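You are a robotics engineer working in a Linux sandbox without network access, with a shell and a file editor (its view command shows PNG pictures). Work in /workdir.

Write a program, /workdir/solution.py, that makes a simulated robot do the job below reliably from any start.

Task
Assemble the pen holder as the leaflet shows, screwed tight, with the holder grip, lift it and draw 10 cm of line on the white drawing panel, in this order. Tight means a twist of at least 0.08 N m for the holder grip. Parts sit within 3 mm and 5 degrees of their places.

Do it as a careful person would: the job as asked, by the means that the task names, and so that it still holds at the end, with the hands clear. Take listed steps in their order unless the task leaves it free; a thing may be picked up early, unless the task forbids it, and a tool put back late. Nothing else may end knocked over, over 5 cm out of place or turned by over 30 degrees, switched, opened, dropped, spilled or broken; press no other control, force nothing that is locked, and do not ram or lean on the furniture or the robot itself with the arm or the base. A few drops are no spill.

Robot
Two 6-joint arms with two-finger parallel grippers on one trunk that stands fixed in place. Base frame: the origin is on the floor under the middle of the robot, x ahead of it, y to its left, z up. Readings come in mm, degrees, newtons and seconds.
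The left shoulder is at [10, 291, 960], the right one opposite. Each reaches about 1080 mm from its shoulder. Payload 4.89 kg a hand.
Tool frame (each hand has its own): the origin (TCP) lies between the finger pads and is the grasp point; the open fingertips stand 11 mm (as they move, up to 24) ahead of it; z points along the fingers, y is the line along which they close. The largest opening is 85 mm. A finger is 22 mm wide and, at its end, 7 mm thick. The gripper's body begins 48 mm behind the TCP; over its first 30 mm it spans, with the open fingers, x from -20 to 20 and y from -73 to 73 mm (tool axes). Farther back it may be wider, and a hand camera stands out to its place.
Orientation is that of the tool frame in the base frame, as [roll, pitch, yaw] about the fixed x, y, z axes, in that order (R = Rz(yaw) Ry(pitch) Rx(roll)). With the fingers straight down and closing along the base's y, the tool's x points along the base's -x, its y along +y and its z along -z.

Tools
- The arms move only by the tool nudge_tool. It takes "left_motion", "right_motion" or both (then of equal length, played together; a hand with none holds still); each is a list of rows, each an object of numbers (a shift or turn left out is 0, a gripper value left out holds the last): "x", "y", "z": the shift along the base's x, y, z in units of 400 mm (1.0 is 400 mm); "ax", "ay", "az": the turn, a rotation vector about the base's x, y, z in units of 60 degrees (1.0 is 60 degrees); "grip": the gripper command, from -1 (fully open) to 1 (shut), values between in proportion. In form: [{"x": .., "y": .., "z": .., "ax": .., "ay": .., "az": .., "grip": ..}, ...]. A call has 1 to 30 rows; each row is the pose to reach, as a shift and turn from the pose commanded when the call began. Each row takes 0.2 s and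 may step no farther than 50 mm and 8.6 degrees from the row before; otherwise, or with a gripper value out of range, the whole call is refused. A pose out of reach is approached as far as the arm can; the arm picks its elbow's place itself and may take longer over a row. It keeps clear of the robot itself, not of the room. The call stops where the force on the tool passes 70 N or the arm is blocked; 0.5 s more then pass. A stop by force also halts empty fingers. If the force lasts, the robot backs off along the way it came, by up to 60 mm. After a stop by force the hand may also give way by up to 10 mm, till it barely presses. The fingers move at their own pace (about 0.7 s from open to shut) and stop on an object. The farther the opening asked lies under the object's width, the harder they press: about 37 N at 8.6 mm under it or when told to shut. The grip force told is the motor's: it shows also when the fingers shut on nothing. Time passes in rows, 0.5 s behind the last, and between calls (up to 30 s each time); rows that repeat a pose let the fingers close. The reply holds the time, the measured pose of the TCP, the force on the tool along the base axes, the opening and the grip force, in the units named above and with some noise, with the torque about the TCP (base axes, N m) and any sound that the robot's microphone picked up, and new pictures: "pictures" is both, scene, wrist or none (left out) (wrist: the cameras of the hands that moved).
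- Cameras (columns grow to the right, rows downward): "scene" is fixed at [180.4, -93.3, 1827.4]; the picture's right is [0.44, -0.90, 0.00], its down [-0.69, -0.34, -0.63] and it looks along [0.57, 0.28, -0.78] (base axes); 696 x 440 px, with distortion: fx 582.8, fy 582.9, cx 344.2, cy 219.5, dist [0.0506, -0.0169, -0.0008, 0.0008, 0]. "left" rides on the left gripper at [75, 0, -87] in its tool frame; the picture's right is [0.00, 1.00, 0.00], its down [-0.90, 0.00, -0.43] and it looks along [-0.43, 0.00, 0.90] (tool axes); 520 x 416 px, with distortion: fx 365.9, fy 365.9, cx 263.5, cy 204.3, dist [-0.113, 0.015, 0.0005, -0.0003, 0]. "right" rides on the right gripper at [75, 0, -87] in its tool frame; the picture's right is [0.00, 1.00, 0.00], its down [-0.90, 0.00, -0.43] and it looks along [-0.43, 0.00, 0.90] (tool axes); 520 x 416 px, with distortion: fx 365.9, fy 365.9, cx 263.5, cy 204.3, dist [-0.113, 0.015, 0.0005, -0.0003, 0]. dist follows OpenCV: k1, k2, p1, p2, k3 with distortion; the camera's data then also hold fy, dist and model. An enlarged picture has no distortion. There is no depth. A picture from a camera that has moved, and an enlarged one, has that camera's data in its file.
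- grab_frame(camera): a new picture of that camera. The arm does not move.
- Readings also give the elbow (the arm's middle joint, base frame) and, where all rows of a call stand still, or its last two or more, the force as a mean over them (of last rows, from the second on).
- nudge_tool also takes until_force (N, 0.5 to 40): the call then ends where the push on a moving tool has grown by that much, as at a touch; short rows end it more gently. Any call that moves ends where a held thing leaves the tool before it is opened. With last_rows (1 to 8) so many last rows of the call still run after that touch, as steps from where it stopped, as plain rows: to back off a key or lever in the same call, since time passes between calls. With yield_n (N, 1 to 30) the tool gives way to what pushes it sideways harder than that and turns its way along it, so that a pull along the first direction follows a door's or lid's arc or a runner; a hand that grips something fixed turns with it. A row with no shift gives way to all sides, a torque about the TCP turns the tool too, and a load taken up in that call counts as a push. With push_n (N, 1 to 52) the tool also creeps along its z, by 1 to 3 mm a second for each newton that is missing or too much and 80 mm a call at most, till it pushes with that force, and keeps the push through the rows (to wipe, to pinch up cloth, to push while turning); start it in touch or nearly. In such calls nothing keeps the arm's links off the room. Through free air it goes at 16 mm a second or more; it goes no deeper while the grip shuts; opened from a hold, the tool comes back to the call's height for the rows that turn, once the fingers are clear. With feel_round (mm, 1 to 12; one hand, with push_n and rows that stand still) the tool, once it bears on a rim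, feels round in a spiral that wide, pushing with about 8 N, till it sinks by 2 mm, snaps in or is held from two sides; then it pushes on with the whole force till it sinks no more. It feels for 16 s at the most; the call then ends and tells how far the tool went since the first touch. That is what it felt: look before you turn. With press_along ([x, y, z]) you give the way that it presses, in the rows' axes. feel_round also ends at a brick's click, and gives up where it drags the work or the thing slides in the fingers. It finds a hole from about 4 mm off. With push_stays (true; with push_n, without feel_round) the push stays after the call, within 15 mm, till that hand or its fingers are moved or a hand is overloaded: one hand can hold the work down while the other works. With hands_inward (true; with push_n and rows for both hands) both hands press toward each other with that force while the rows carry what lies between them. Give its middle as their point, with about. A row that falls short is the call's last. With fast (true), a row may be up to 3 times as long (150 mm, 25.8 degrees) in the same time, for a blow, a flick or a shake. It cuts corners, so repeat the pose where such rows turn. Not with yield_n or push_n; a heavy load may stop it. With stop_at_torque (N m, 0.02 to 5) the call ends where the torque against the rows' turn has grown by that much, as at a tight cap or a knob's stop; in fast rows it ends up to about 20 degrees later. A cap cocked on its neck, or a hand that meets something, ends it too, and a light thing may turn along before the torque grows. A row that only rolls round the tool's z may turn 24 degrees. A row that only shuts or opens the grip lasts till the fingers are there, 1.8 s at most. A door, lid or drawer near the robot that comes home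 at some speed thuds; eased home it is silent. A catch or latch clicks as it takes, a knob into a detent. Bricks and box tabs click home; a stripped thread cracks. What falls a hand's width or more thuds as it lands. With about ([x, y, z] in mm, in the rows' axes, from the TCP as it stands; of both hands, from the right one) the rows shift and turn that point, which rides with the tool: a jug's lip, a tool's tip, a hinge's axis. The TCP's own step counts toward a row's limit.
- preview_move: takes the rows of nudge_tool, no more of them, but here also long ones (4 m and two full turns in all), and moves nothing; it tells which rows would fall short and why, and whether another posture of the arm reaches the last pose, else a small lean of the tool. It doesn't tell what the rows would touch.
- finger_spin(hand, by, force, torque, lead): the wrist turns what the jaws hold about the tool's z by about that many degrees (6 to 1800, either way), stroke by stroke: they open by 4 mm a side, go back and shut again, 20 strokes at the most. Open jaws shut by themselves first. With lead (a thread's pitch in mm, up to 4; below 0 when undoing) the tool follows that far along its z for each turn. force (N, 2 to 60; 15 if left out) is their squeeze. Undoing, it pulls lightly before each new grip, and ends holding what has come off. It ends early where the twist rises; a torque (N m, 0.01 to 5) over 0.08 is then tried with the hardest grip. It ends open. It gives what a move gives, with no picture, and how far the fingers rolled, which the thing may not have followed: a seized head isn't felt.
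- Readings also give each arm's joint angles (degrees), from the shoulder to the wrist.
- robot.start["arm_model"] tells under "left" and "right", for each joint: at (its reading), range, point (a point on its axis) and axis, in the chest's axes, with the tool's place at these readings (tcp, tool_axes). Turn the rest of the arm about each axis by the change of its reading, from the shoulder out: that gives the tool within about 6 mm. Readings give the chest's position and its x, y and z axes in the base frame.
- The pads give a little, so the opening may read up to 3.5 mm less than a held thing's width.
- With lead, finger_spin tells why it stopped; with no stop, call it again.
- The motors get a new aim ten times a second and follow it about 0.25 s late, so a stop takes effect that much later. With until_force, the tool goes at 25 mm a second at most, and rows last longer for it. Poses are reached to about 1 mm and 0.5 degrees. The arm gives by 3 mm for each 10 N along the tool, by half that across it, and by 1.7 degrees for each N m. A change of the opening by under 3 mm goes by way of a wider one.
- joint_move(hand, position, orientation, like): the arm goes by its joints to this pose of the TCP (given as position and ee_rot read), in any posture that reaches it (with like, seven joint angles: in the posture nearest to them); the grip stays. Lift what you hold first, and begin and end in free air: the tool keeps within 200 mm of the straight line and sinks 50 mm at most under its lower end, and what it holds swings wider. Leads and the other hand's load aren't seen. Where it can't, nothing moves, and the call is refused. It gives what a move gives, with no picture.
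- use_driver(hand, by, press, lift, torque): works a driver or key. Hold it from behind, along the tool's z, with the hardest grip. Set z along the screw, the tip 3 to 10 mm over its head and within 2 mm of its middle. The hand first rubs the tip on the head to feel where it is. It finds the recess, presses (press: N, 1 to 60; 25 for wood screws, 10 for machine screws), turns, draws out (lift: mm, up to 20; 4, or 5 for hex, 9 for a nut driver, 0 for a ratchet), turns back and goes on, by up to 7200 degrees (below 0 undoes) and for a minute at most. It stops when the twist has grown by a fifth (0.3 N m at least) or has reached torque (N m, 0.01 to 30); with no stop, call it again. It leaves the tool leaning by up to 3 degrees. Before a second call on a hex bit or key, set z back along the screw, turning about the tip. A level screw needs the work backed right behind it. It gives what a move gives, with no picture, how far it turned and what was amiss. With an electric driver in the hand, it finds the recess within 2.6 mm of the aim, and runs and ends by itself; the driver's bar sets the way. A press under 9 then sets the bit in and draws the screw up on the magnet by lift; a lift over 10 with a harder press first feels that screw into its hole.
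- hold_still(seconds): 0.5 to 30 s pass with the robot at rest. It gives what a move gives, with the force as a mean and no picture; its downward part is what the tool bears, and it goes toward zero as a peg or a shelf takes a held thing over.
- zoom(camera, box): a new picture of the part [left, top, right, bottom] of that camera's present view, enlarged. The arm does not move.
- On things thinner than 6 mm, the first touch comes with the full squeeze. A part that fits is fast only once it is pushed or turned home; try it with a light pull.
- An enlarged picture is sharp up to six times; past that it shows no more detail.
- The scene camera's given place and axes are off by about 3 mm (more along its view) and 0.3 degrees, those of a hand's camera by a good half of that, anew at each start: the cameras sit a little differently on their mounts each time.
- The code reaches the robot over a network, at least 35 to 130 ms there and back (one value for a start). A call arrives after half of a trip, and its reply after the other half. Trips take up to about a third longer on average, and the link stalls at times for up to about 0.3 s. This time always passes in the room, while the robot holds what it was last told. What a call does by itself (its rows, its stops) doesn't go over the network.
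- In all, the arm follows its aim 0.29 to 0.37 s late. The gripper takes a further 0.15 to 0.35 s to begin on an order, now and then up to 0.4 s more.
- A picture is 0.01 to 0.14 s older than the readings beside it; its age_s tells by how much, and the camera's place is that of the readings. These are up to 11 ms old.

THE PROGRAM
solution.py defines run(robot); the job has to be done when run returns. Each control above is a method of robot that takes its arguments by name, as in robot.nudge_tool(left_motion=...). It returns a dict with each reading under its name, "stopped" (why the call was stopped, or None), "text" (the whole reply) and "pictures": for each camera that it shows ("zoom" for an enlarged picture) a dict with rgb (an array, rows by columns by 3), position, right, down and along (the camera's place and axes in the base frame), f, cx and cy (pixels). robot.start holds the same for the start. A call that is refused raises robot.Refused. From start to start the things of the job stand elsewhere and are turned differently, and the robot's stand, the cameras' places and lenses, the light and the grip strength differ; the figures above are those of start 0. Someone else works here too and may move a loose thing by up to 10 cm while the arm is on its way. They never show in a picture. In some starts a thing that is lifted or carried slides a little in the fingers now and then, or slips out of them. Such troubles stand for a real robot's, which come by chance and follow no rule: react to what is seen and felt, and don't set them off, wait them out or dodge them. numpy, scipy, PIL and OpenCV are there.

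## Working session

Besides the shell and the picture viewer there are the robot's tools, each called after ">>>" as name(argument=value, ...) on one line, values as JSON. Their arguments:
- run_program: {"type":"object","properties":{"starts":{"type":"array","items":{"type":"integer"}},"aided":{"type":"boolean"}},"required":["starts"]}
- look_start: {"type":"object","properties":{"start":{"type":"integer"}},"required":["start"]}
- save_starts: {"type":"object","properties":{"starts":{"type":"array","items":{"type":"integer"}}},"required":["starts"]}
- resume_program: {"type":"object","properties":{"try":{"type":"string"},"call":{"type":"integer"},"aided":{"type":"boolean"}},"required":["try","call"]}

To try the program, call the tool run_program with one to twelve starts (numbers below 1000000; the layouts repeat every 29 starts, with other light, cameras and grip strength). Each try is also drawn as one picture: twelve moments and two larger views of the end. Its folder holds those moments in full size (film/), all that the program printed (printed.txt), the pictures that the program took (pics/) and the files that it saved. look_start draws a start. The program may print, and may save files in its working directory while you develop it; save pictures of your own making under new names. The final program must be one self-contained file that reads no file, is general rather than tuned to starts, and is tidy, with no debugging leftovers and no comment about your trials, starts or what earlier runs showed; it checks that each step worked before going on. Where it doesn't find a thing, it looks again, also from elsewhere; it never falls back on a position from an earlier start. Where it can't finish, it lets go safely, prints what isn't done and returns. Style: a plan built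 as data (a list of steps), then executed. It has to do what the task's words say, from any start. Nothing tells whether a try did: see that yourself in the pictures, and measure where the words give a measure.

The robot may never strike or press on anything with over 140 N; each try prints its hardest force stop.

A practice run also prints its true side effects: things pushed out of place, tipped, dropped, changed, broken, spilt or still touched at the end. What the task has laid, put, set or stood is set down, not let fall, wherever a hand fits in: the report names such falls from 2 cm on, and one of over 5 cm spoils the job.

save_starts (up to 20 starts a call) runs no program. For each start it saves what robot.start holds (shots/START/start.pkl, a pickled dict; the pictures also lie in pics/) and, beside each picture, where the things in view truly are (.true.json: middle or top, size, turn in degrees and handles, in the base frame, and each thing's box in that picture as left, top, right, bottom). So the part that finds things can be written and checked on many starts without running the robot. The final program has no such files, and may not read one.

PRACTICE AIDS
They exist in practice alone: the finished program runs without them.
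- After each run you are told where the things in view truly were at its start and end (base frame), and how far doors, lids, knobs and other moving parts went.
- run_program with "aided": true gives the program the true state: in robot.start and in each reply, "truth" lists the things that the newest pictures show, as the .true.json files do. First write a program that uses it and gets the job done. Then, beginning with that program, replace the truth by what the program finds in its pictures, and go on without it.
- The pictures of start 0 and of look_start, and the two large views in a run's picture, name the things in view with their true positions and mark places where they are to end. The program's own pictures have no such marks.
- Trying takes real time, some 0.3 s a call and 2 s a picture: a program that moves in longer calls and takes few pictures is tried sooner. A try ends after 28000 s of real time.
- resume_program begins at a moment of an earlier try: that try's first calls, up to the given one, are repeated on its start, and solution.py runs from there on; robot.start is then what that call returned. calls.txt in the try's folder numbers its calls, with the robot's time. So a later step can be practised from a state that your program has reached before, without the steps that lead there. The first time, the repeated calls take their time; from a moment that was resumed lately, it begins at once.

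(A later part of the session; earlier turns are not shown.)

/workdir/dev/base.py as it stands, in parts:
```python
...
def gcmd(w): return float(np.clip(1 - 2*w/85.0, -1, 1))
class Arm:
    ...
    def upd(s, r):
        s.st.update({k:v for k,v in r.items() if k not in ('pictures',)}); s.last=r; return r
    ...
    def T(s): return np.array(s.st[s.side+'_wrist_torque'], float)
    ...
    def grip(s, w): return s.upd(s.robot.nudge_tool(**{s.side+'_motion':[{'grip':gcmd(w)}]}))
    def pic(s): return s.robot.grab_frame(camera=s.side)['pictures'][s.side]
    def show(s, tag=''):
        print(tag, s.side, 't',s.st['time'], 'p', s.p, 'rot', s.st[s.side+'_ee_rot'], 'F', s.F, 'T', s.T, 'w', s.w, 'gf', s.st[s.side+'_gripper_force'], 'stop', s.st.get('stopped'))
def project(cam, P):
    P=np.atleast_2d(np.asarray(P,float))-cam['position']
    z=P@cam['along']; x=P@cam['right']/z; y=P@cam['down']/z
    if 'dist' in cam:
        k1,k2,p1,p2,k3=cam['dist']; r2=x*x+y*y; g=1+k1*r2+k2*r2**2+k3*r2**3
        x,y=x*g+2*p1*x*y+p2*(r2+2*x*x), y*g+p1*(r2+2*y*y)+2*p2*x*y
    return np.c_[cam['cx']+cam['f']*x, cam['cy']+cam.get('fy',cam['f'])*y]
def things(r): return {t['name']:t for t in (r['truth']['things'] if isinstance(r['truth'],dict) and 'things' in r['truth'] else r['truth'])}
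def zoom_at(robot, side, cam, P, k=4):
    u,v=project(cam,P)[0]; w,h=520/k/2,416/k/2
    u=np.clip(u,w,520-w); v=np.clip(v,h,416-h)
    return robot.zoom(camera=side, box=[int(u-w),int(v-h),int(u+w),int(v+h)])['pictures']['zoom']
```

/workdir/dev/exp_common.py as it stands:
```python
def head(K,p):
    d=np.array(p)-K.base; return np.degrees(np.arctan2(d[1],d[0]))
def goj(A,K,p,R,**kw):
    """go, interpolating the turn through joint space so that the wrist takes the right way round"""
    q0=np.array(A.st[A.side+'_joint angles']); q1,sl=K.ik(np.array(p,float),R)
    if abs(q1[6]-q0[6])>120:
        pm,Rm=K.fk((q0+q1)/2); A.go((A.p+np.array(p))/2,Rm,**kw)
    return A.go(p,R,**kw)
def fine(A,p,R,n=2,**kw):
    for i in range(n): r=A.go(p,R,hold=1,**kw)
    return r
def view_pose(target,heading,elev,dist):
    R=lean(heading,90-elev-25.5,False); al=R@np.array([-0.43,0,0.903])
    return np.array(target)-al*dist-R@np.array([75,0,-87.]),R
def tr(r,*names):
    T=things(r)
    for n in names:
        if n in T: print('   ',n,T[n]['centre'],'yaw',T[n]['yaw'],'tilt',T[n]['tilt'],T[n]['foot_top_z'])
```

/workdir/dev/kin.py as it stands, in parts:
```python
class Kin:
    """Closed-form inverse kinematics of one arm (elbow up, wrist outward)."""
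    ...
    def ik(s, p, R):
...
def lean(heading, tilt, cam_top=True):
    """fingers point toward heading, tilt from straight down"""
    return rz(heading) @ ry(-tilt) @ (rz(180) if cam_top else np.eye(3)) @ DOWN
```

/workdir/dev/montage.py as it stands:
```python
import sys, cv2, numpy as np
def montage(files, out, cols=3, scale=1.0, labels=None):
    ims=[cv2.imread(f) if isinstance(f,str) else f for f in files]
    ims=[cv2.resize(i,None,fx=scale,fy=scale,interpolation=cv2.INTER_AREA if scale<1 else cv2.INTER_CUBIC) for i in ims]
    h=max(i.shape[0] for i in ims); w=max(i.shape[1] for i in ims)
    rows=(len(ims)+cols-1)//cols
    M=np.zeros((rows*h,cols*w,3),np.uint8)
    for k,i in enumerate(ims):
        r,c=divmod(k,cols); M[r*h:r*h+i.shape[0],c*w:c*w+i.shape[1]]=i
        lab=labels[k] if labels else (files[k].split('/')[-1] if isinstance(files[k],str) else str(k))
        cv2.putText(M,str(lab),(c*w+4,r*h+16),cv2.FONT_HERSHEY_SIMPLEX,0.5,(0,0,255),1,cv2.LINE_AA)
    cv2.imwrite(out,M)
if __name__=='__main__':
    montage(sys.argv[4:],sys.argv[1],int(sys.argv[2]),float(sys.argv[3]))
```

>>> run_program(starts=[7], aided=true)

```text
start 7: the program ran to its end; ended at 67 s after 46 calls; force stops 0; side effects: none; picture: runs/006_start7/film.png
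truly, at the start (base frame, mm): felt refill middle [801.0, -58.0, 955.0], turned -103.0 degrees; spacer middle [786.0, -121.0, 910.0], turned -103.0 degrees; brass weight middle [738.0, -44.0, 914.0], turned -103.0 degrees; holder grip middle [724.0, -106.0, 914.0], turned -103.0 degrees; white drawing panel middle [748.0, 318.0, 884.0], turned -90.0 degrees; holder barrel middle [690.0, 80.0, 975.0], turned -90.0 degrees; assembly stand middle [690.0, 80.0, 917.0], turned -90.0 degrees
truly, at the end (base frame, mm): felt refill middle [801.0, -58.0, 955.0], turned -103.0 degrees; spacer middle [786.0, -121.0, 910.0], turned -103.0 degrees; brass weight middle [738.0, -44.0, 914.0], turned -103.0 degrees; holder grip middle [724.0, -106.0, 914.0], turned -103.0 degrees; white drawing panel middle [748.0, 318.0, 884.0], turned -90.0 degrees; holder barrel middle [690.0, 80.0, 975.0], turned -90.0 degrees; assembly stand middle [690.0, 80.0, 917.0], turned -90.0 degrees; pen holder parts board middle [762.0, -82.0, 912.0], turned -103.0 degrees; pen cap middle [680.0, -223.0, 893.0], turned -70.0 degrees; board eraser middle [850.0, -242.0, 894.0], turned -6.0 degrees; leaflet middle [1067.0, 62.0, 1013.0], turned -108.0 degrees; drawing frame middle [750.0, 325.0, 883.0], turned -90.0 degrees; pen middle [968.0, -280.0, 961.0], turned -86.0 degrees; ruler middle [622.0, -328.0, 882.0], turned -88.0 degrees; circle stencil middle [692.0, -355.0, 881.0], turned -78.0 degrees; wand switch middle [768.0, -377.0, 903.0], slid to 0.0 (shut 0.0, open 8.0)
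truly, parts that move: wand switch slides from 0 (shut) to 8 (open) mm: 0 at the start, 0 to 0 on the way, 0 at the end
rr [-0.1  0.  -0.1] rerr [ 0.19 -0.1  -0.24] t 39.9
 d [0.  0.5 0. ] n 1 1 moved [0.7 0.8 0.1] err [0.6 0.3 0. ] rerr [ 0.19 -0.1  -0.24] t 41.0
 d [0.  0.5 0. ] n 1 1 moved [0.1 0.  1.1] err [ 0.7 -0.2  1.1] rerr [ 0.19 -0.1  -0.24] t 42.1
 d [0.  0.5 0. ] n 1 1 moved [-0.9  0.7  0.1] err [-0.2  0.   1.2] rerr [ 0.19 -0.1  -0.24] t 43.2
 d [0.  0.5 0. ] n 1 1 moved [0. 0. 0.] err [-0.2 -0.5  1.2] rerr [ 0.19 -0.1  -0.24] t 44.2
 d [ 0.  -0.5  0. ] n 1 1 moved [ 0.1  0.2 -1. ] err [-0.1  0.2  0.2] rerr [ 0.19 -0.1  -0.24] t 45.3
 d [ 0.  -0.5  0. ] n 1 1 moved [ 0.1 -1.7 -0.1] err [ 0.  -1.   0.1] rerr [ 0.19 -0.1  -0.24] t 46.4
 d [ 0.  -0.5  0. ] n 1 1 moved [0.  0.1 0. ] err [ 0.  -0.4  0.1] rerr [ 0.19 -0.1  -0.24] t 47.5
 d [ 0.  -0.5  0. ] n 1 1 moved [ 0.  -0.1  0. ] err [0.  0.  0.1] rerr [ 0.19 -0.1  -0.24] t 48.5
 d [ 0.  -0.5  0. ] n 1 1 moved [-0.1 -1.1 -0.1] err [-0.1 -0.6  0. ] rerr [ 0.19 -0.1  -0.24] t 49.6
 d [0.  0.  0.5] n 1 1 moved [ 0.  -0.1  1. ] err [-0.1 -0.7  0.5] rerr [ 0.19 -0.1  -0.24] t 50.7
 d [0.  0.  0.5] n 1 1 moved [0. 0. 0.] err [-0.1 -0.7  0. ] rerr [ 0.19 -0.1  -0.24] t 51.8
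 d [0.  0.  0.5] n 1 1 moved [0.2 0.  1. ] err [ 0.1 -0.7  0.5] rerr [ 0.19 -0.1  -0.24] t 52.9
 d [ 0.   0.  -0.5] n 1 1 moved [ 0.   0.2 -1. ] err [ 0.1 -0.5  0. ] rerr [ 0.19 -0.1  -0.24] t 53.9
 d [ 0.   0.  -0.5] n 1 1 moved [0.  0.  0.1] err [ 0.1 -0.5  0.6] rerr [ 0.19 -0.1  -0.24] t 55.0
 d [ 0.   0.  -0.5] n 1 1 moved [-0.5 -0.1 -1.1] err [-0.4 -0.6  0. ] rerr [ 0.19 -0.1  -0.24] t 56.1
 d [ 0.   0.  -0.5] n 1 1 moved [0.  0.  0.1] err [-0.4 -0.6  0.6] rerr [ 0.19 -0.1  -0.24] t 57.2
 d [3. 0. 0.] n 1 1 moved [ 3.5  0.1 -0.8] err [ 0.1 -0.5 -0.2] rerr [ 0.19 -0.1  -0.24] t 58.3
 d [-3.  0.  0.] n 1 1 moved [-2.8 -0.2  0.1] err [ 0.3 -0.7 -0.1] rerr [ 0.19 -0.1  -0.24] t 59.4
 d [0. 3. 0.] n 1 1 moved [-0.2  3.   0.6] err [ 0.1 -0.7  0.5] rerr [ 0.19 -0.1  -0.14] t 60.4
 d [ 0. -3.  0.] n 1 1 moved [-0.2 -3.  -0.3] err [-0.1 -0.7  0.2] rerr [ 0.19 -0.1  -0.24] t 61.5
 d [0. 0. 3.] n 1 1 moved [1.  0.9 3.3] err [0.9 0.2 0.5] rerr [ 0.19 -0.1  -0.24] t 62.6
 d [ 0.  0. -3.] n 1 1 moved [-0.9  0.4 -4.1] err [ 0.   0.6 -0.6] rerr [ 0.19 -0.1  -0.24] t 63.7
 d [ 0.  0. -3.] n 1 1 moved [ 0.1 -0.1 -3. ] err [ 0.1  0.5 -0.6] rerr [ 0.19 -0.1  -0.24] t 64.8
 d [ 0.  0. -3.] n 1 1 moved [-0.3  0.  -3.1] err [-0.2  0.5 -0.7] rerr [ 0.19 -0.1  -0.24] t 65.8
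 d [ 0.  0. -3.] n 1 1 moved [ 0.3 -0.1 -1.9] err [0.1 0.4 0.4] rerr [ 0.19 -0.1  -0.24] t 66.9
```

```bash
cd /workdir; cat runs/006_start7/printed.txt
```

```text
 d [100.  50. -50.] n 20 0 moved [100.   49.4 -49.4] err [ 0.  -0.6  0.6] rerr [0.04 0.36 0.2 ] t 4.7
 d [100.  50. -50.] n 20 0 moved [100.   49.8 -51.8] err [ 0.  -0.8 -1.2] rerr [ 0.09 -0.03 -0.2 ] t 9.4
 d [171.6  70.5 -83.2] n 25 0 moved [172.3  70.8 -82.1] err [ 0.7 -0.5 -0.1] rerr [ 0.13 -0.02 -0.24] t 15.1
 d [0. 0. 0.] n 3 0 moved [0.  0.  0.2] err [ 0.7 -0.5  0.1] rerr [ 0.19 -0.1  -0.24] t 16.4
 d [0. 0. 0.] n 10 0 moved [0. 0. 0.] err [ 0.7 -0.5  0.1] rerr [ 0.19 -0.1  -0.24] t 19.0
 d [  0.   0. -30.] n 1 0 moved [ -0.7  -0.5 -29.9] err [ 0.  -1.   0.2] rerr [ 0.26 -0.18 -0.14] t 19.9
 d [0. 0. 0.] n 3 0 moved [ 0.7  0.  -0.2] err [ 0.7 -1.   0. ] rerr [ 0.19 -0.1  -0.24] t 21.2
 d [0. 0. 0.] n 10 0 moved [0. 0. 0.] err [ 0.7 -1.   0. ] rerr [ 0.19 -0.1  -0.24] t 23.9
 d [ 0.  0. 30.] n 6 0 moved [ 0.   1.  30.6] err [ 0.7 -0.   0.6] rerr [ 0.19 -0.1  -0.14] t 25.8
 d [0. 0. 0.] n 3 0 moved [ 0.   0.  -0.3] err [ 0.7 -0.   0.3] rerr [ 0.19 -0.1  -0.24] t 27.0
 d [  0.   0. -30.] n 6 0 moved [ -0.7  -0.7 -30.4] err [ 0.  -0.7 -0.1] rerr [ 0.19 -0.1  -0.24] t 28.9
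 d [0. 0. 0.] n 3 0 moved [ 0.   0.  -0.1] err [ 0.  -0.7 -0.2] rerr [ 0.19 -0.1  -0.24] t 30.2
 d [0.5 0.  0. ] n 1 1 moved [ 0.7 -0.4  0.3] err [ 0.2 -1.1  0.1] rerr [ 0.19 -0.1  -0.24] t 31.3
 d [0.5 0.  0. ] n 1 1 moved [ 0.8  0.6 -0.2] err [ 0.5 -0.5 -0.1] rerr [ 0.19 -0.1  -0.24] t 32.4
 d [0.5 0.  0. ] n 1 1 moved [0. 0. 0.] err [ 0.  -0.5 -0.1] rerr [ 0.19 -0.1  -0.24] t 33.4
 d [0.5 0.  0. ] n 1 1 moved [0. 0. 0.] err [-0.5 -0.5 -0.1] rerr [ 0.19 -0.1  -0.24] t 34.5
 d [-0.5  0.   0. ] n 1 1 moved [0. 0. 0.] err [ 0.  -0.5 -0.1] rerr [ 0.19 -0.1  -0.24] t 35.6
 d [-0.5  0.   0. ] n 1 1 moved [-0.8  0.7  0.1] err [-0.3  0.2  0. ] rerr [ 0.19 -0.1  -0.14] t 36.7
 d [-0.5  0.   0. ] n 1 1 moved [ 0.   0.  -0.1] err [ 0.2  0.2 -0.1] rerr [ 0.19 -0.1  -0.24] t 37.7
 d [-0.5  0.   0. ] n 1 1 moved [0. 0. 0.] err [ 0.7  0.2 -0.1] rerr [ 0.19 -0.1  -0.24] t 38.8
 d [-0.5  0.   0. ] n 1 1 moved [-1.3 -0.2  0. ] err [-0.1  0.  -0.1] rerr [ 0.19 -0.1  -0.24] t 39.9
 d [0.  0.5 0. ] n 1 1 moved [0.7 0.8 0.1] err [0.6 0.3 0. ] rerr [ 0.19 -0.1  -0.24] t 41.0
 d [0.  0.5 0. ] n 1 1 moved [0.1 0.  1.1] err [ 0.7 -0.2  1.1] rerr [ 0.19 -0.1  -0.24] t 42.1
 d [0.  0.5 0. ] n 1 1 moved [-0.9  0.7  0.1] err [-0.2  0.   1.2] rerr [ 0.19 -0.1  -0.24] t 43.2
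 d [0.  0.5 0. ] n 1 1 moved [0. 0. 0.] err [-0.2 -0.5  1.2] rerr [ 0.19 -0.1  -0.24] t 44.2
 d [ 0.  -0.5  0. ] n 1 1 moved [ 0.1  0.2 -1. ] err [-0.1  0.2  0.2] rerr [ 0.19 -0.1  -0.24] t 45.3
 d [ 0.  -0.5  0. ] n 1 1 moved [ 0.1 -1.7 -0.1] err [ 0.  -1.   0.1] rerr [ 0.19 -0.1  -0.24] t 46.4
 d [ 0.  -0.5  0. ] n 1 1 moved [0.  0.1 0. ] err [ 0.  -0.4  0.1] rerr [ 0.19 -0.1  -0.24] t 47.5
 d [ 0.  -0.5  0. ] n 1 1 moved [ 0.  -0.1  0. ] err [0.  0.  0.1] rerr [ 0.19 -0.1  -0.24] t 48.5
 d [ 0.  -0.5  0. ] n 1 1 moved [-0.1 -1.1 -0.1] err [-0.1 -0.6  0. ] rerr [ 0.19 -0.1  -0.24] t 49.6
 d [0.  0.  0.5] n 1 1 moved [ 0.  -0.1  1. ] err [-0.1 -0.7  0.5] rerr [ 0.19 -0.1  -0.24] t 50.7
 d [0.  0.  0.5] n 1 1 moved [0. 0. 0.] err [-0.1 -0.7  0. ] rerr [ 0.19 -0.1  -0.24] t 51.8
 d [0.  0.  0.5] n 1 1 moved [0.2 0.  1. ] err [ 0.1 -0.7  0.5] rerr [ 0.19 -0.1  -0.24] t 52.9
 d [ 0.   0.  -0.5] n 1 1 moved [ 0.   0.2 -1. ] err [ 0.1 -0.5  0. ] rerr [ 0.19 -0.1  -0.24] t 53.9
 d [ 0.   0.  -0.5] n 1 1 moved [0.  0.  0.1] err [ 0.1 -0.5  0.6] rerr [ 0.19 -0.1  -0.24] t 55.0
 d [ 0.   0.  -0.5] n 1 1 moved [-0.5 -0.1 -1.1] err [-0.4 -0.6  0. ] rerr [ 0.19 -0.1  -0.24] t 56.1
 d [ 0.   0.  -0.5] n 1 1 moved [0.  0.  0.1] err [-0.4 -0.6  0.6] rerr [ 0.19 -0.1  -0.24] t 57.2
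 d [3. 0. 0.] n 1 1 moved [ 3.5  0.1 -0.8] err [ 0.1 -0.5 -0.2] rerr [ 0.19 -0.1  -0.24] t 58.3
 d [-3.  0.  0.] n 1 1 moved [-2.8 -0.2  0.1] err [ 0.3 -0.7 -0.1] rerr [ 0.19 -0.1  -0.24] t 59.4
 d [0. 3. 0.] n 1 1 moved [-0.2  3.   0.6] err [ 0.1 -0.7  0.5] rerr [ 0.19 -0.1  -0.14] t 60.4
 d [ 0. -3.  0.] n 1 1 moved [-0.2 -3.  -0.3] err [-0.1 -0.7  0.2] rerr [ 0.19 -0.1  -0.24] t 61.5
 d [0. 0. 3.] n 1 1 moved [1.  0.9 3.3] err [0.9 0.2 0.5] rerr [ 0.19 -0.1  -0.24] t 62.6
 d [ 0.  0. -3.] n 1 1 moved [-0.9  0.4 -4.1] err [ 0.   0.6 -0.6] rerr [ 0.19 -0.1  -0.24] t 63.7
 d [ 0.  0. -3.] n 1 1 moved [ 0.1 -0.1 -3. ] err [ 0.1  0.5 -0.6] rerr [ 0.19 -0.1  -0.24] t 64.8
 d [ 0.  0. -3.] n 1 1 moved [-0.3  0.  -3.1] err [-0.2  0.5 -0.7] rerr [ 0.19 -0.1  -0.24] t 65.8
 d [ 0.  0. -3.] n 1 1 moved [ 0.3 -0.1 -1.9] err [0.1 0.4 0.4] rerr [ 0.19 -0.1  -0.24] t 66.9
```

```bash
cd /workdir
cat > dev/cam.py <<'E'
import json
def loadcam(f):
    c=json.load(open(f.replace('.png','.json'))); c={k:(np.array(v) if isinstance(v,list) else v) for k,v in c.items()}
    c['rgb']=cv2.imread(f)[:,:,::-1].copy(); return c
def ray(c,uv):
    uv=np.atleast_2d(np.array(uv,float))
    K=np.array([[c['f'],0,c['cx']],[0,c.get('fy',c['f']),c['cy']],[0,0,1]])
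    xy=cv2.undistortPoints(uv[:,None],K,np.array(c.get('dist',np.zeros(5)),float))[:,0]
    return xy[:,:1]*c['right']+xy[:,1:]*c['down']+c['along']
def onz(c,uv,z):
    d=ray(c,uv); return c['position']+d*((z-c['position'][2])/d[:,2:])
E
cat > dev/t.py <<'E'
exec(open('dev/base.py').read()); exec(open('dev/cam.py').read())
import sys; sys.path.insert(0,'dev')
from montage import montage
outs=[]
for i in (3,9,2,20):
    c=loadcam(f'shots/{i}/pics/000_scene.png')
    t={x['name']:x for x in json.load(open(f'shots/{i}/pics/000_scene.true.json'))['things']}
    b=np.round(np.array(t['white drawing panel']['centre'])+[-58,-237.5,0],-1)
    xs=np.arange(-400,500,1.5); ys=np.arange(800,-700,-1.5)
    X,Y=np.meshgrid(xs[::-1],ys,indexing='ij')
    P=np.c_[X.ravel()+b[0],Y.ravel()+b[1],np.full(X.size,880)]
    uv=project(c,P).astype(np.float32).reshape(*X.shape,2)
    im=cv2.remap(c['rgb'][:,:,::-1].copy(),uv[...,0],uv[...,1],cv2.INTER_LINEAR)
    for y in range(-600,800,100):
        u=int((800-y)/1.5); cv2.line(im,(u,0),(u,600),(0,255,255),1); cv2.putText(im,str(y),(u+2,590),0,0.4,(0,0,255))
    for x in range(-300,500,100):
        v=int((500-x)/1.5); cv2.line(im,(0,v),(1000,v),(0,255,255),1); cv2.putText(im,str(x),(2,v-2),0,0.4,(0,0,255))
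    outs.append(im)
montage(outs,'dev/m.png',2,0.9)
E
python3 dev/t.py
```

```text
(no output)
```

View /workdir/dev/m.png

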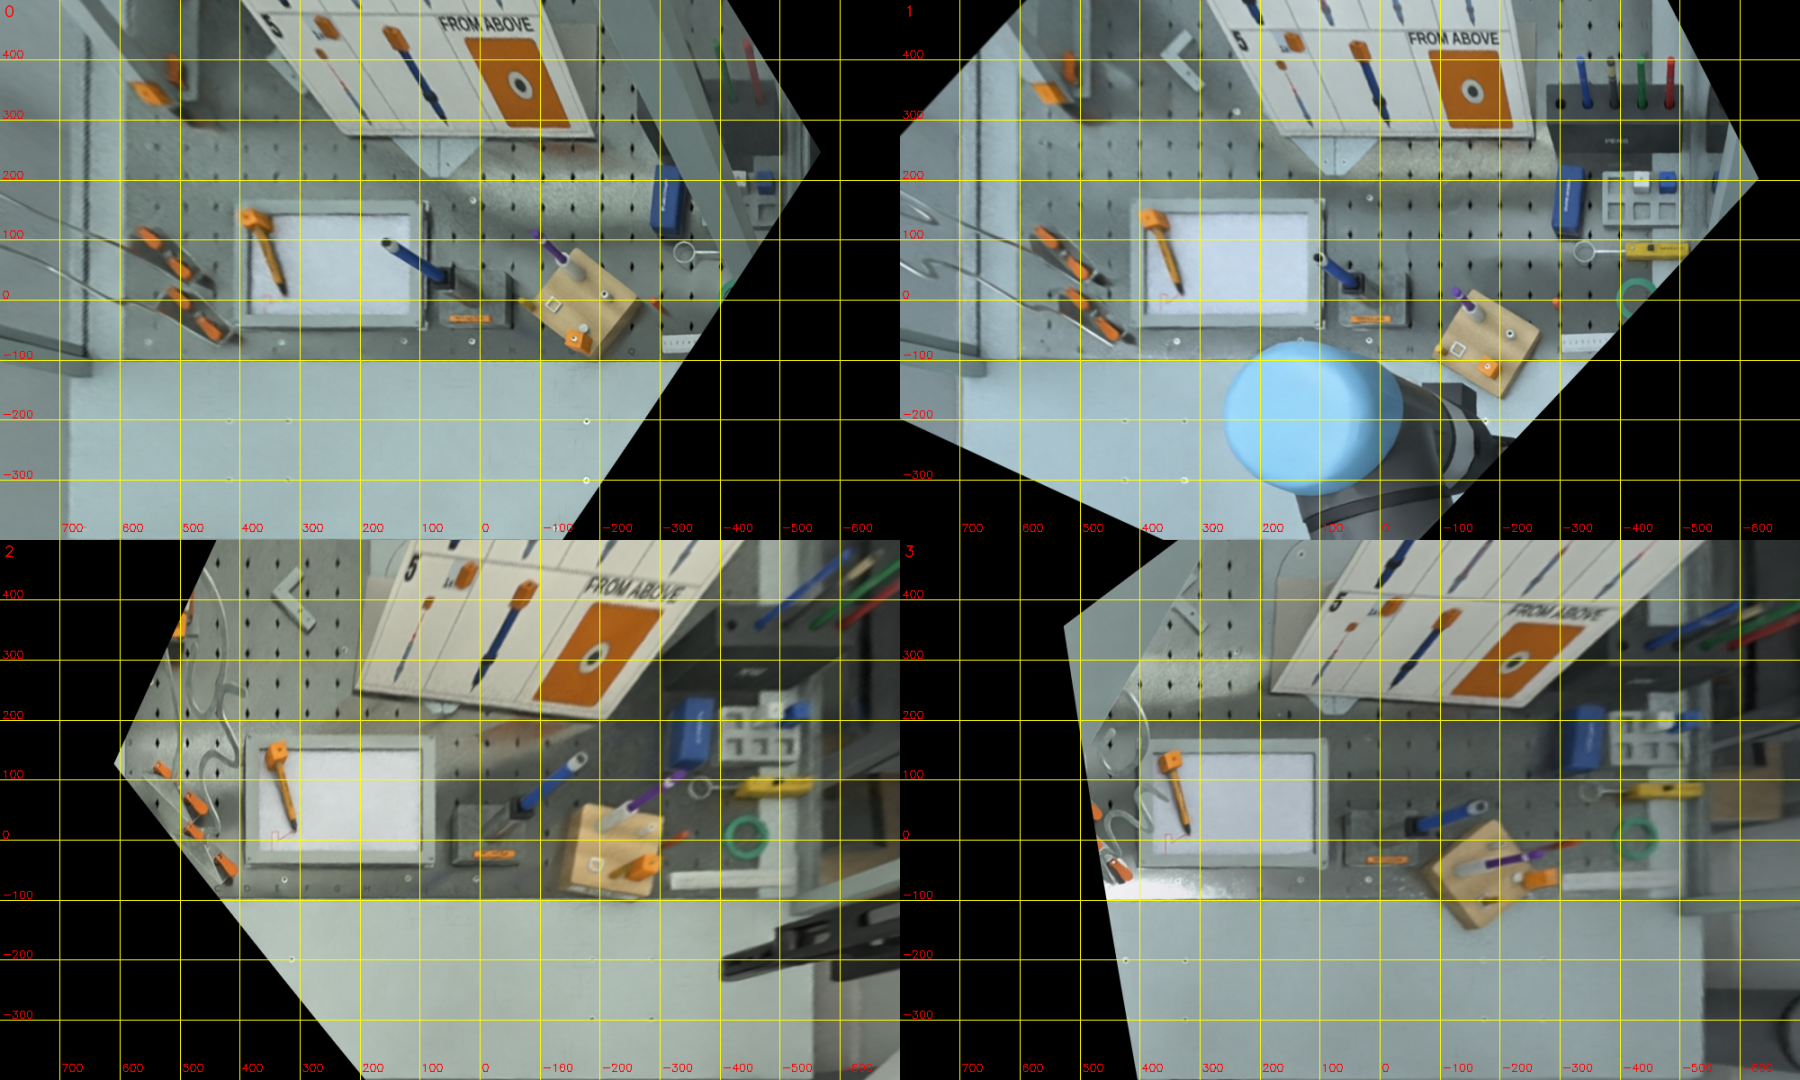

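```bash
cd /workdir
cat > dev/arm2.py <<'E'
class Arm2(Arm):
    def __init__(s,robot,side,st):
        super().__init__(robot,side,st); s.cp=s.p.copy(); s.cR=s.R.copy()
    def path(s,poses,grip=None,**kw):
        rows=[]
        for p,R in poses:
            d=p-s.cp; rv=np.degrees(Rot.from_matrix(R@s.cR.T).as_rotvec())
            row=dict(zip(('x','y','z','ax','ay','az'), map(float,list(d/400)+list(rv/60))))
            if grip is not None: row['grip']=gcmd(grip)
            rows.append(row)
        r=s.upd(s.robot.nudge_tool(**{s.side+'_motion':rows},**kw))
        if r['stopped'] or 'push_n' in kw or 'yield_n' in kw: s.cp,s.cR=s.p.copy(),s.R.copy()
        else: s.cp,s.cR=poses[-1]
        return r
    def go(s,p=None,R=None,step=40,astep=8,grip=None,hold=0,**kw):
        p=s.cp if p is None else np.array(p,float); R=s.cR if R is None else R
        d=p-s.cp; rv=Rot.from_matrix(R@s.cR.T).as_rotvec()
        n=int(max(1,np.ceil(np.linalg.norm(d)/step),np.ceil(np.degrees(np.linalg.norm(rv))/astep)))
        poses=[(s.cp+d*i/n,Rot.from_rotvec(rv*i/n).as_matrix()@s.cR) for i in range(1,n+1)]
        poses+=[poses[-1]]*hold
        for i in range(0,len(poses),30):
            r=s.path(poses[i:i+30],grip,**kw)
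            if r['stopped']: break
        return r
def note(r):
    keys=('time','left_','right_','chest','right joints','left joints')
    for l in r['text'].split('\n'):
        if l.strip() and not l.startswith(keys): print('      >>',l)
def settle(A,p,R,tol=0.45,n=6):
    off=np.zeros(3)
    for i in range(n):
        r=A.go(p+off,R,hold=1); e=A.p-p
        if np.hypot(*e[:2])<tol: break
        off[:2]-=0.6*e[:2]
    print('settle',i+1,e)
    return r
E
cat dev/base.py dev/kin.py dev/exp_common.py dev/arm2.py > solution.py; cat >> solution.py <<'E'
def run(robot):
    st=dict(robot.start); T=things(st)
    A=Arm2(robot,'right',st); L=Arm2(robot,'left',st); KR,KL=Kin(st,'right'),Kin(st,'left')
    b=np.round(np.array(T['white drawing panel']['centre'])+[-58,-237.5,0],-1); b[2]=1036
    hb=head(KR,b)+10
    p,R=view_pose(b+[0,0,5],hb-90,8,260); goj(L,KL,p+[0,0,100],R); L.go(p,R); L.show()
    cl=L.pic()
    Rb=lean(hb,35)
    tb=b+[0,0,10]-Rb[:,2]*23.5
    goj(A,KR,tb+[0,0,60],Rb,grip=40); A.go(tb); c0=A.pic(); zoom_at(robot,'right',c0,b,6); A.go(tb+[0,0,60])
    for name,top,length,depth,zp in (('felt refill',1005,100,10,60),('spacer',918,16,6.5,60),('brass weight',926,24,9,60),('holder grip',927,25,13,60)):
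        c=np.array(T[name]['centre']); g=np.array([c[0],c[1],top-depth]); h=head(KR,c)+10
        cube=name=='holder grip'
        if cube: h=h-8+(T[name]['yaw']-h+8)%90
        R=lean(h,35)
        tcp=g-R[:,2]*23.5
        goj(A,KR,[tcp[0],tcp[1],1120],R,grip=45 if cube else 26); A.go(tcp+[0,0,30],R)
        settle(A,tcp,R); A.show('at'); off=A.R.T@(g-A.p); off[1]=0
        A.grip(0); A.show('gripped')
        r=A.go(tcp+[0,0,zp],R,step=20); A.show('lifted')
        gb=b+[0,0,length-depth+(10 if cube else 4)]; tb=gb-Rb@off
        A.go([tcp[0],tcp[1],tb[2]+10],R); A.go(tb+[0,0,10],Rb); r=settle(A,tb,Rb); A.show('over')
        if cube:
            c0=A.pic(); zoom_at(robot,'right',c0,gb,3)
        zoom_at(robot,'left',cl,b+[0,0,8],4)
        tr(robot.grab_frame(camera='left'),name,'holder barrel')
        r=A.go(A.cp+[0,0,b[2]+5-gb[2]],Rb,step=5,until_force=5); A.show('down'); note(r)
        if cube: 
            zoom_at(robot,'left',cl,b+[0,0,8],4); tr(robot.grab_frame(camera='left'),name,'holder barrel')
        r=A.grip(45 if cube else 22); note(r); A.go(A.cp+[0,0,40]); tr(robot.grab_frame(camera='right'),name,'holder barrel')
        zoom_at(robot,'left',cl,b+[0,0,8],4)
        A.go([A.p[0],A.p[1],1120])
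E
```

```text
(no output)
```

>>> run_program(starts=[7], aided=true)

```text
start 7: the program ran to its end; ended at 110 s after 104 calls; force stops 0; side effects: none; picture: runs/007_start7/film.png
truly, at the start (base frame, mm): felt refill middle [801.0, -58.0, 955.0], turned -103.0 degrees; spacer middle [786.0, -121.0, 910.0], turned -103.0 degrees; brass weight middle [738.0, -44.0, 914.0], turned -103.0 degrees; holder grip middle [724.0, -106.0, 914.0], turned -103.0 degrees; white drawing panel middle [748.0, 318.0, 884.0], turned -90.0 degrees; holder barrel middle [690.0, 80.0, 975.0], turned -90.0 degrees; assembly stand middle [690.0, 80.0, 917.0], turned -90.0 degrees
truly, at the end (base frame, mm): brass weight middle [690.0, 80.0, 1029.0], turned -99.0 degrees; holder grip middle [724.0, -106.0, 914.0], turned -103.0 degrees; white drawing panel middle [748.0, 318.0, 884.0], turned -90.0 degrees; holder barrel middle [690.0, 80.0, 975.0], turned -90.0 degrees; assembly stand middle [690.0, 80.0, 917.0], turned -90.0 degrees; pen holder parts board middle [762.0, -82.0, 912.0], turned -103.0 degrees; drawing frame middle [750.0, 325.0, 883.0], turned -90.0 degrees; pen middle [759.0, 417.0, 894.0], turned 107.0 degrees; leaflet middle [1067.0, 62.0, 1013.0], turned -108.0 degrees; pen cap middle [680.0, -223.0, 893.0], turned -70.0 degrees; wavy contour stand middle [669.0, 546.0, 1019.0], turned -135.0 degrees; board eraser middle [850.0, -242.0, 894.0], turned -6.0 degrees
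truly, parts that move: wavy front clamp lever turns from 0 (shut) to 90 (open) degrees: -0 at the start, -0 to -0 on the way, -0 at the end; main switch turns from 0 (shut) to 90 (open) degrees: 90 at the start, 90 to 90 on the way, 90 at the end; wand switch slides from 0 (shut) to 8 (open) mm: 0 at the start, 0 to 0 on the way, 0 at the end
 [179.8, -35.2, 39.0] F [0.1 0.  0.4] T [0.03 0.   0.  ] w 26.4 gf 0.1 stop None
gripped right t 73.6 p [727.7 -52.9 936.1] rot [179.8, -35.2, 39.0] F [ 0.2  0.3 -0.8] T [0.01 0.   0.03] w 11.8 gf 40.7 stop None
lifted right t 75.1 p [727.1 -52.4 996.7] rot [179.8, -35.1, 39.0] F [0.3 0.1 0.3] T [0.01 0.03 0.01] w 11.8 gf 40.9 stop None
settle 2 [-0.02  0.23 -0.55]
over right t 80.0 p [ 681.    70.1 1073.5] rot [-179.8, -34.9, 48.1] F [ 0.4  0.2 -0.5] T [-0.03  0.02 -0.01] w 11.6 gf 40.6 stop None
    brass weight [690.0, 80.0, 1050.0] yaw -96.0 tilt 0 [1038.0, 1062.0]
    holder barrel [690.0, 80.0, 975.0] yaw -90.0 tilt 0 [914.0, 1036.0]
down right t 81.5 p [ 680.8   70.2 1060.9] rot [-179.8, -34.9, 48.1] F [-0.6 -0.1  0.5] T [-0.01  0.   -0.04] w 11.6 gf 41.3 stop None
    brass weight [690.0, 80.0, 1029.0] yaw -99.0 tilt 0 [1017.0, 1041.0]
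    holder barrel [690.0, 80.0, 975.0] yaw -90.0 tilt 0 [914.0, 1036.0]
settle 6 [-14.97  38.93  87.35]
at right t 96.8 p [ 706.   -80.2 1020.6] rot [178.5, -34.5, 78.2] F [0.  0.  0.2] T [-0.02  0.   -0.04] w 45.5 gf 0.1 stop stopped in row 3 (right hand): the arm was blocked (forearm on something outside); the commanded pose is now the measured one
gripped right t 98.5 p [ 706.1  -80.1 1020.6] rot [178.5, -34.5, 78.2] F [-0.4 -0.6 -0.6] T [-0.02 -0.01  0.  ] w 0.3 gf 29.8 stop None
lifted right t 99.6 p [ 709.1  -90.  1013.2] rot [178.6, -34.5, 78.2] F [ 0.1 -0.3  1.1] T [ 0.   -0.04 -0.01] w 0.3 gf 30.0 stop stopped in row 3 (right hand): the arm was blocked (forearm on something outside); the commanded pose is now the measured one
settle 2 [ 0.32 -0.3  -0.25]
over right t 104.6 p [ 703.8   94.9 1165. ] rot [-179.7, -35.1, 48.7] F [-0.2 -0.9  0. ] T [-0.03  0.   -0.01] w 0.3 gf 29.7 stop None
    holder grip [724.0, -106.0, 914.0] yaw -103.0 tilt 0 [902.0, 927.0]
    holder barrel [690.0, 80.0, 975.0] yaw -90.0 tilt 0 [914.0, 1036.0]
down right t 106.4 p [ 703.2   95.5 1148.1] rot [-179.7, -35.1, 48.7] F [-0.6  0.3 -0.6] T [ 0.    0.01 -0.01] w 0.3 gf 30.4 stop None
      >> hardest press of base, trunk or arm so far: 67 N
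      >> stops so far: 10
    holder grip [724.0, -106.0, 914.0] yaw -103.0 tilt 0 [902.0, 927.0]
    holder barrel [690.0, 80.0, 975.0] yaw -90.0 tilt 0 [914.0, 1036.0]
      >> hardest press of base, trunk or arm so far: 67 N
      >> stops so far: 10
    holder grip [724.0, -106.0, 914.0] yaw -103.0 tilt 0 [902.0, 927.0]
    holder barrel [690.0, 80.0, 975.0] yaw -90.0 tilt 0 [914.0, 1036.0]
```

```bash
cd /workdir; cut -c1-200 runs/007_start7/printed.txt;  python3 dev/montage.py dev/m.png 4 0.7 $(ls runs/007_start7/pics/*zoom.png); tail -1 runs/007_start7/calls.txt
```

```text
 left t 3.8 p [ 582.7  176.7 1094.3] rot [179.8, 56.4, 138.4] F [-0.6  0.   0.5] T [-0.04  0.    0.  ] w 85.2 gf 0.1 stop None
settle 6 [-0.4  -0.47 -0.15]
at right t 20.4 p [ 789.7  -66.4 1014.1] rot [-180.0, -34.9, 36.0] F [-0.4  0.8 -0.2] T [0.   0.   0.02] w 26.0 gf 0.0 stop None
gripped right t 22.3 p [ 790.3  -65.5 1014.1] rot [-180.0, -34.9, 36.0] F [-0.5 -0.1  0.6] T [-0.03 -0.02 -0.01] w 11.9 gf 40.7 stop None
lifted right t 23.8 p [ 790.4  -65.6 1074.5] rot [-180.0, -34.9, 36.0] F [-0.8  0.8 -0.9] T [-0.04  0.    0.02] w 11.9 gf 40.6 stop None
settle 5 [-0.34  0.26  1.22]
over right t 32.2 p [ 680.3   69.7 1150.3] rot [180.0, -34.9, 48.6] F [-0.1 -0.1 -0.4] T [-0.01 -0.02 -0.04] w 11.9 gf 41.0 stop None
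    felt refill [689.0, 79.0, 1092.0] yaw -91.0 tilt 1 [1042.0, 1142.0]
    holder barrel [690.0, 80.0, 975.0] yaw -90.0 tilt 0 [914.0, 1036.0]
down right t 36.6 p [ 680.    69.6 1060.4] rot [180.0, -35.0, 48.6] F [0.2 0.4 0.4] T [ 0.06 -0.01  0.01] w 11.9 gf 41.2 stop None
    felt refill [690.0, 80.0, 951.0] yaw -100.0 tilt 0 [901.0, 1001.0]
    holder barrel [690.0, 80.0, 975.0] yaw -90.0 tilt 0 [914.0, 1036.0]
settle 6 [ 0.18  0.42 -0.35]
at right t 49.9 p [ 774.8 -127.8  930.4] rot [179.8, -35.1, 32.4] F [0.4 1.  0.5] T [ 0.01 -0.01  0.01] w 26.5 gf 0.1 stop None
gripped right t 51.3 p [ 774.8 -127.8  930.4] rot [179.8, -35.1, 32.4] F [0.1 0.3 0.9] T [0.02 0.   0.04] w 12.2 gf 40.7 stop None
lifted right t 52.8 p [ 774.9 -127.7  990.9] rot [179.8, -35.0, 32.4] F [-0.5 -0.4 -0.3] T [ 0.   -0.01  0.04] w 12.2 gf 40.3 stop None
settle 2 [-0.03 -0.02  0.08]
over right t 58.2 p [ 681.3   70.2 1068.5] rot [-179.8, -35.1, 48.3] F [-0.3  0.6 -0.5] T [-0.02  0.01 -0.01] w 11.7 gf 40.4 stop None
    spacer [690.0, 79.0, 1049.0] yaw -118.0 tilt 1 [1040.0, 1057.0]
    holder barrel [690.0, 80.0, 975.0] yaw -90.0 tilt 0 [914.0, 1036.0]
down right t 59.4 p [ 681.3   69.8 1059.3] rot [-179.8, -35.1, 48.3] F [ 0.  -0.1  0.2] T [-0.02  0.    0.  ] w 11.7 gf 40.9 stop None
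    spacer [690.0, 80.0, 1009.0] yaw -107.0 tilt 0 [1001.0, 1017.0]
    holder barrel [690.0, 80.0, 975.0] yaw -90.0 tilt 0 [914.0, 1036.0]
settle 6 [ 0.17 -0.42 -0.25]
at right t 72.1 p [727.7 -52.9 936. ] rot [179.8, -35.2, 39.0] F [0.1 0.  0.4] T [0.03 0.   0.  ] w 26.4 gf 0.1 stop None
gripped right t 73.6 p [727.7 -52.9 936.1] rot [179.8, -35.2, 39.0] F [ 0.2  0.3 -0.8] T [0.01 0.   0.03] w 11.8 gf 40.7 stop None
lifted right t 75.1 p [727.1 -52.4 996.7] rot [179.8, -35.1, 39.0] F [0.3 0.1 0.3] T [0.01 0.03 0.01] w 11.8 gf 40.9 stop None
settle 2 [-0.02  0.23 -0.55]
over right t 80.0 p [ 681.    70.1 1073.5] rot [-179.8, -34.9, 48.1] F [ 0.4  0.2 -0.5] T [-0.03  0.02 -0.01] w 11.6 gf 40.6 stop None
    brass weight [690.0, 80.0, 1050.0] yaw -96.0 tilt 0 [1038.0, 1062.0]
    holder barrel [690.0, 80.0, 975.0] yaw -90.0 tilt 0 [914.0, 1036.0]
down right t 81.5 p [ 680.8   70.2 1060.9] rot [-179.8, -34.9, 48.1] F [-0.6 -0.1  0.5] T [-0.01  0.   -0.04] w 11.6 gf 41.3 stop None
    brass weight [690.0, 80.0, 1029.0] yaw -99.0 tilt 0 [1017.0, 1041.0]
    holder barrel [690.0, 80.0, 975.0] yaw -90.0 tilt 0 [914.0, 1036.0]
settle 6 [-14.97  38.93  87.35]
at right t 96.8 p [ 706.   -80.2 1020.6] rot [178.5, -34.5, 78.2] F [0.  0.  0.2] T [-0.02  0.   -0.04] w 45.5 gf 0.1 stop stopped in row 3 (right hand): the arm was blocked (forearm on something outs
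gripped right t 98.5 p [ 706.1  -80.1 1020.6] rot [178.5, -34.5, 78.2] F [-0.4 -0.6 -0.6] T [-0.02 -0.01  0.  ] w 0.3 gf 29.8 stop None
lifted right t 99.6 p [ 709.1  -90.  1013.2] rot [178.6, -34.5, 78.2] F [ 0.1 -0.3  1.1] T [ 0.   -0.04 -0.01] w 0.3 gf 30.0 stop stopped in row 3 (right hand): the arm was blocked (forearm on somethi
settle 2 [ 0.32 -0.3  -0.25]
over right t 104.6 p [ 703.8   94.9 1165. ] rot [-179.7, -35.1, 48.7] F [-0.2 -0.9  0. ] T [-0.03  0.   -0.01] w 0.3 gf 29.7 stop None
    holder grip [724.0, -106.0, 914.0] yaw -103.0 tilt 0 [902.0, 927.0]
    holder barrel [690.0, 80.0, 975.0] yaw -90.0 tilt 0 [914.0, 1036.0]
down right t 106.4 p [ 703.2   95.5 1148.1] rot [-179.7, -35.1, 48.7] F [-0.6  0.3 -0.6] T [ 0.    0.01 -0.01] w 0.3 gf 30.4 stop None
      >> hardest press of base, trunk or arm so far: 67 N
      >> stops so far: 10
    holder grip [724.0, -106.0, 914.0] yaw -103.0 tilt 0 [902.0, 927.0]
    holder barrel [690.0, 80.0, 975.0] yaw -90.0 tilt 0 [914.0, 1036.0]
      >> hardest press of base, trunk or arm so far: 67 N
      >> stops so far: 10
    holder grip [724.0, -106.0, 914.0] yaw -103.0 tilt 0 [902.0, 927.0]
    holder barrel [690.0, 80.0, 975.0] yaw -90.0 tilt 0 [914.0, 1036.0]
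104 110.2 s nudge_tool
```

View /workdir/dev/m.png

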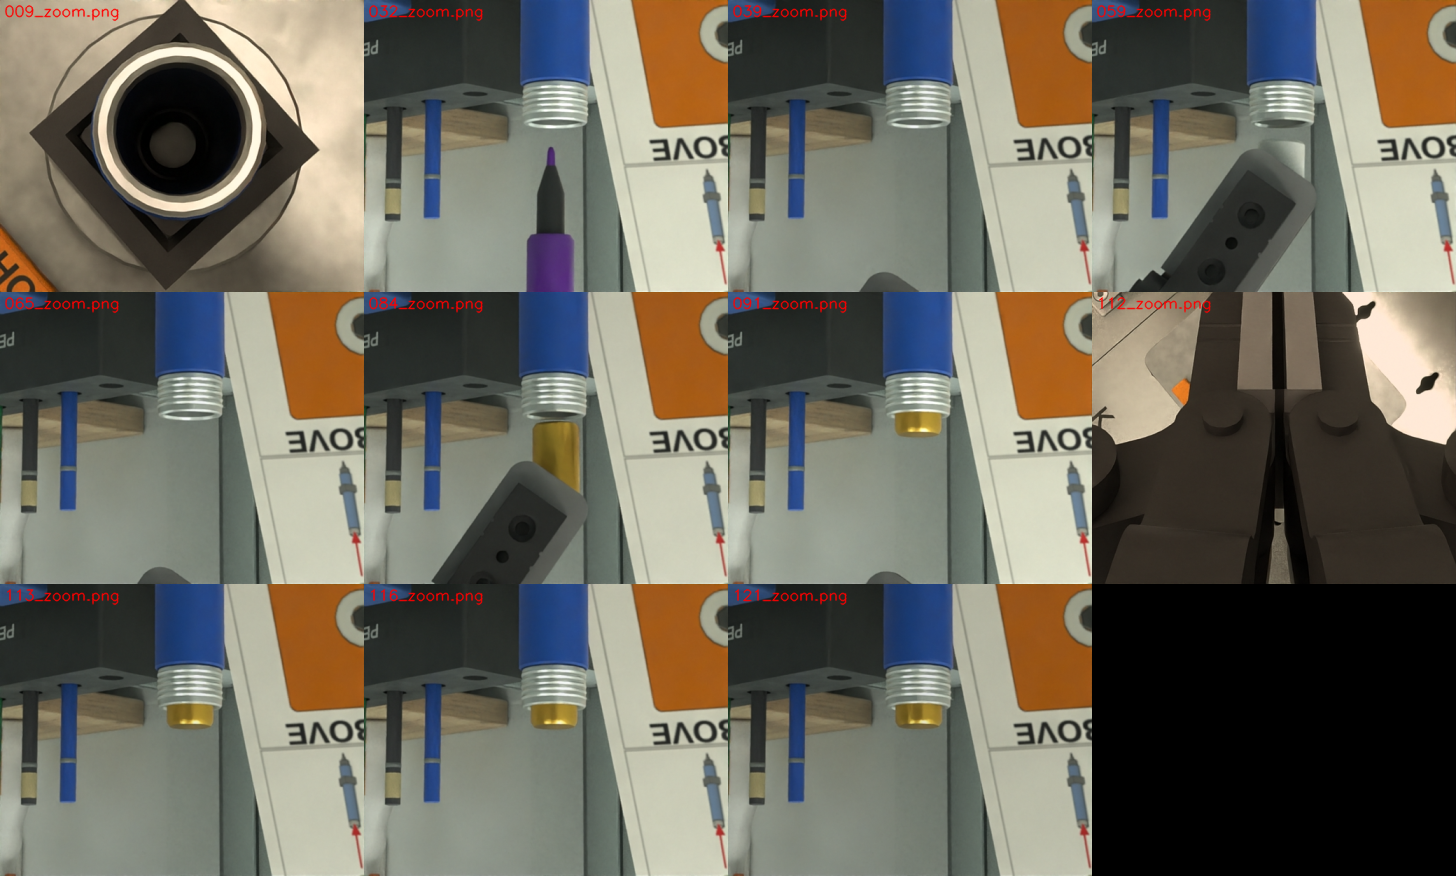

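```bash
cd /workdir; ls runs/007_start7/film; sed -n '76,104p' runs/007_start7/calls.txt | tr '\n' ';'; cat > dev/t.py <<'E'
exec(open('dev/base.py').read()); exec(open('dev/kin.py').read())
st=pickle.load(open('shots/7/start.pkl','rb')); K=Kin(st,'right')
p=np.array([706,-80.2,1020.6]); R=Rot.from_euler('xyz',[178.5,-34.5,78.2],degrees=True).as_matrix()
q,_=K.ik(p,R); print(q)
Rr=np.eye(3); t=np.zeros(3)
for i in (0,1,3,4,5,6):
    print(i,Rr@K.P[i]+t, Rr@K.A[i])
    Ri=Rot.from_rotvec(K.A[i]*np.radians(q[i]-K.at[i])).as_matrix(); t=t+Rr@(K.P[i]-Ri@K.P[i]); Rr=Rr@Ri
E
python3 dev/t.py; python3 dev/montage.py dev/m.png 2 1 runs/007_start7/film/09* runs/007_start7/film/10*
```

```text
00_0s.png
01_13s.png
02_24s.png
03_29s.png
04_42s.png
05_53s.png
06_64s.png
07_75s.png
08_87s.png
09_92s.png
10_105s.png
11_110s.png
76 83.7 s grab_frame;77 83.8 s zoom;78 84.7 s nudge_tool;79 87.3 s nudge_tool;80 88.5 s nudge_tool;81 89.5 s nudge_tool;82 91.3 s nudge_tool;83 92.3 s nudge_tool;84 94.1 s nudge_tool;85 95.1 s nudge_tool;86 96.8 s nudge_tool;87 98.5 s nudge_tool;88 99.6 s nudge_tool;89 100.6 s nudge_tool;90 102.5 s nudge_tool;91 103.5 s nudge_tool;92 104.6 s nudge_tool;93 104.7 s grab_frame;94 104.8 s zoom;95 104.8 s zoom;96 104.9 s grab_frame;97 106.4 s nudge_tool;98 106.5 s zoom;99 106.6 s grab_frame;100 108.1 s nudge_tool;101 109.0 s nudge_tool;102 109.0 s grab_frame;103 109.1 s zoom;104 110.2 s nudge_tool;[  6.72  24.09   0.    88.74 126.78  58.09 112.99]
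0 [  60. -420.  960.] [0. 0. 1.]
1 [  43.91 -282.97  960.  ] [-0.12  0.99  0.  ]
3 [ 231.45 -392.75 1347.96] [-0.12  0.99  0.  ]
4 [ 590.29 -350.54 1195.96] [ 0.12 -0.99  0.  ]
5 [ 575.49 -224.42 1195.97] [-0.96 -0.11 -0.24]
6 [ 685.98 -158.16 1137.62] [ 0.14  0.55 -0.82]
```

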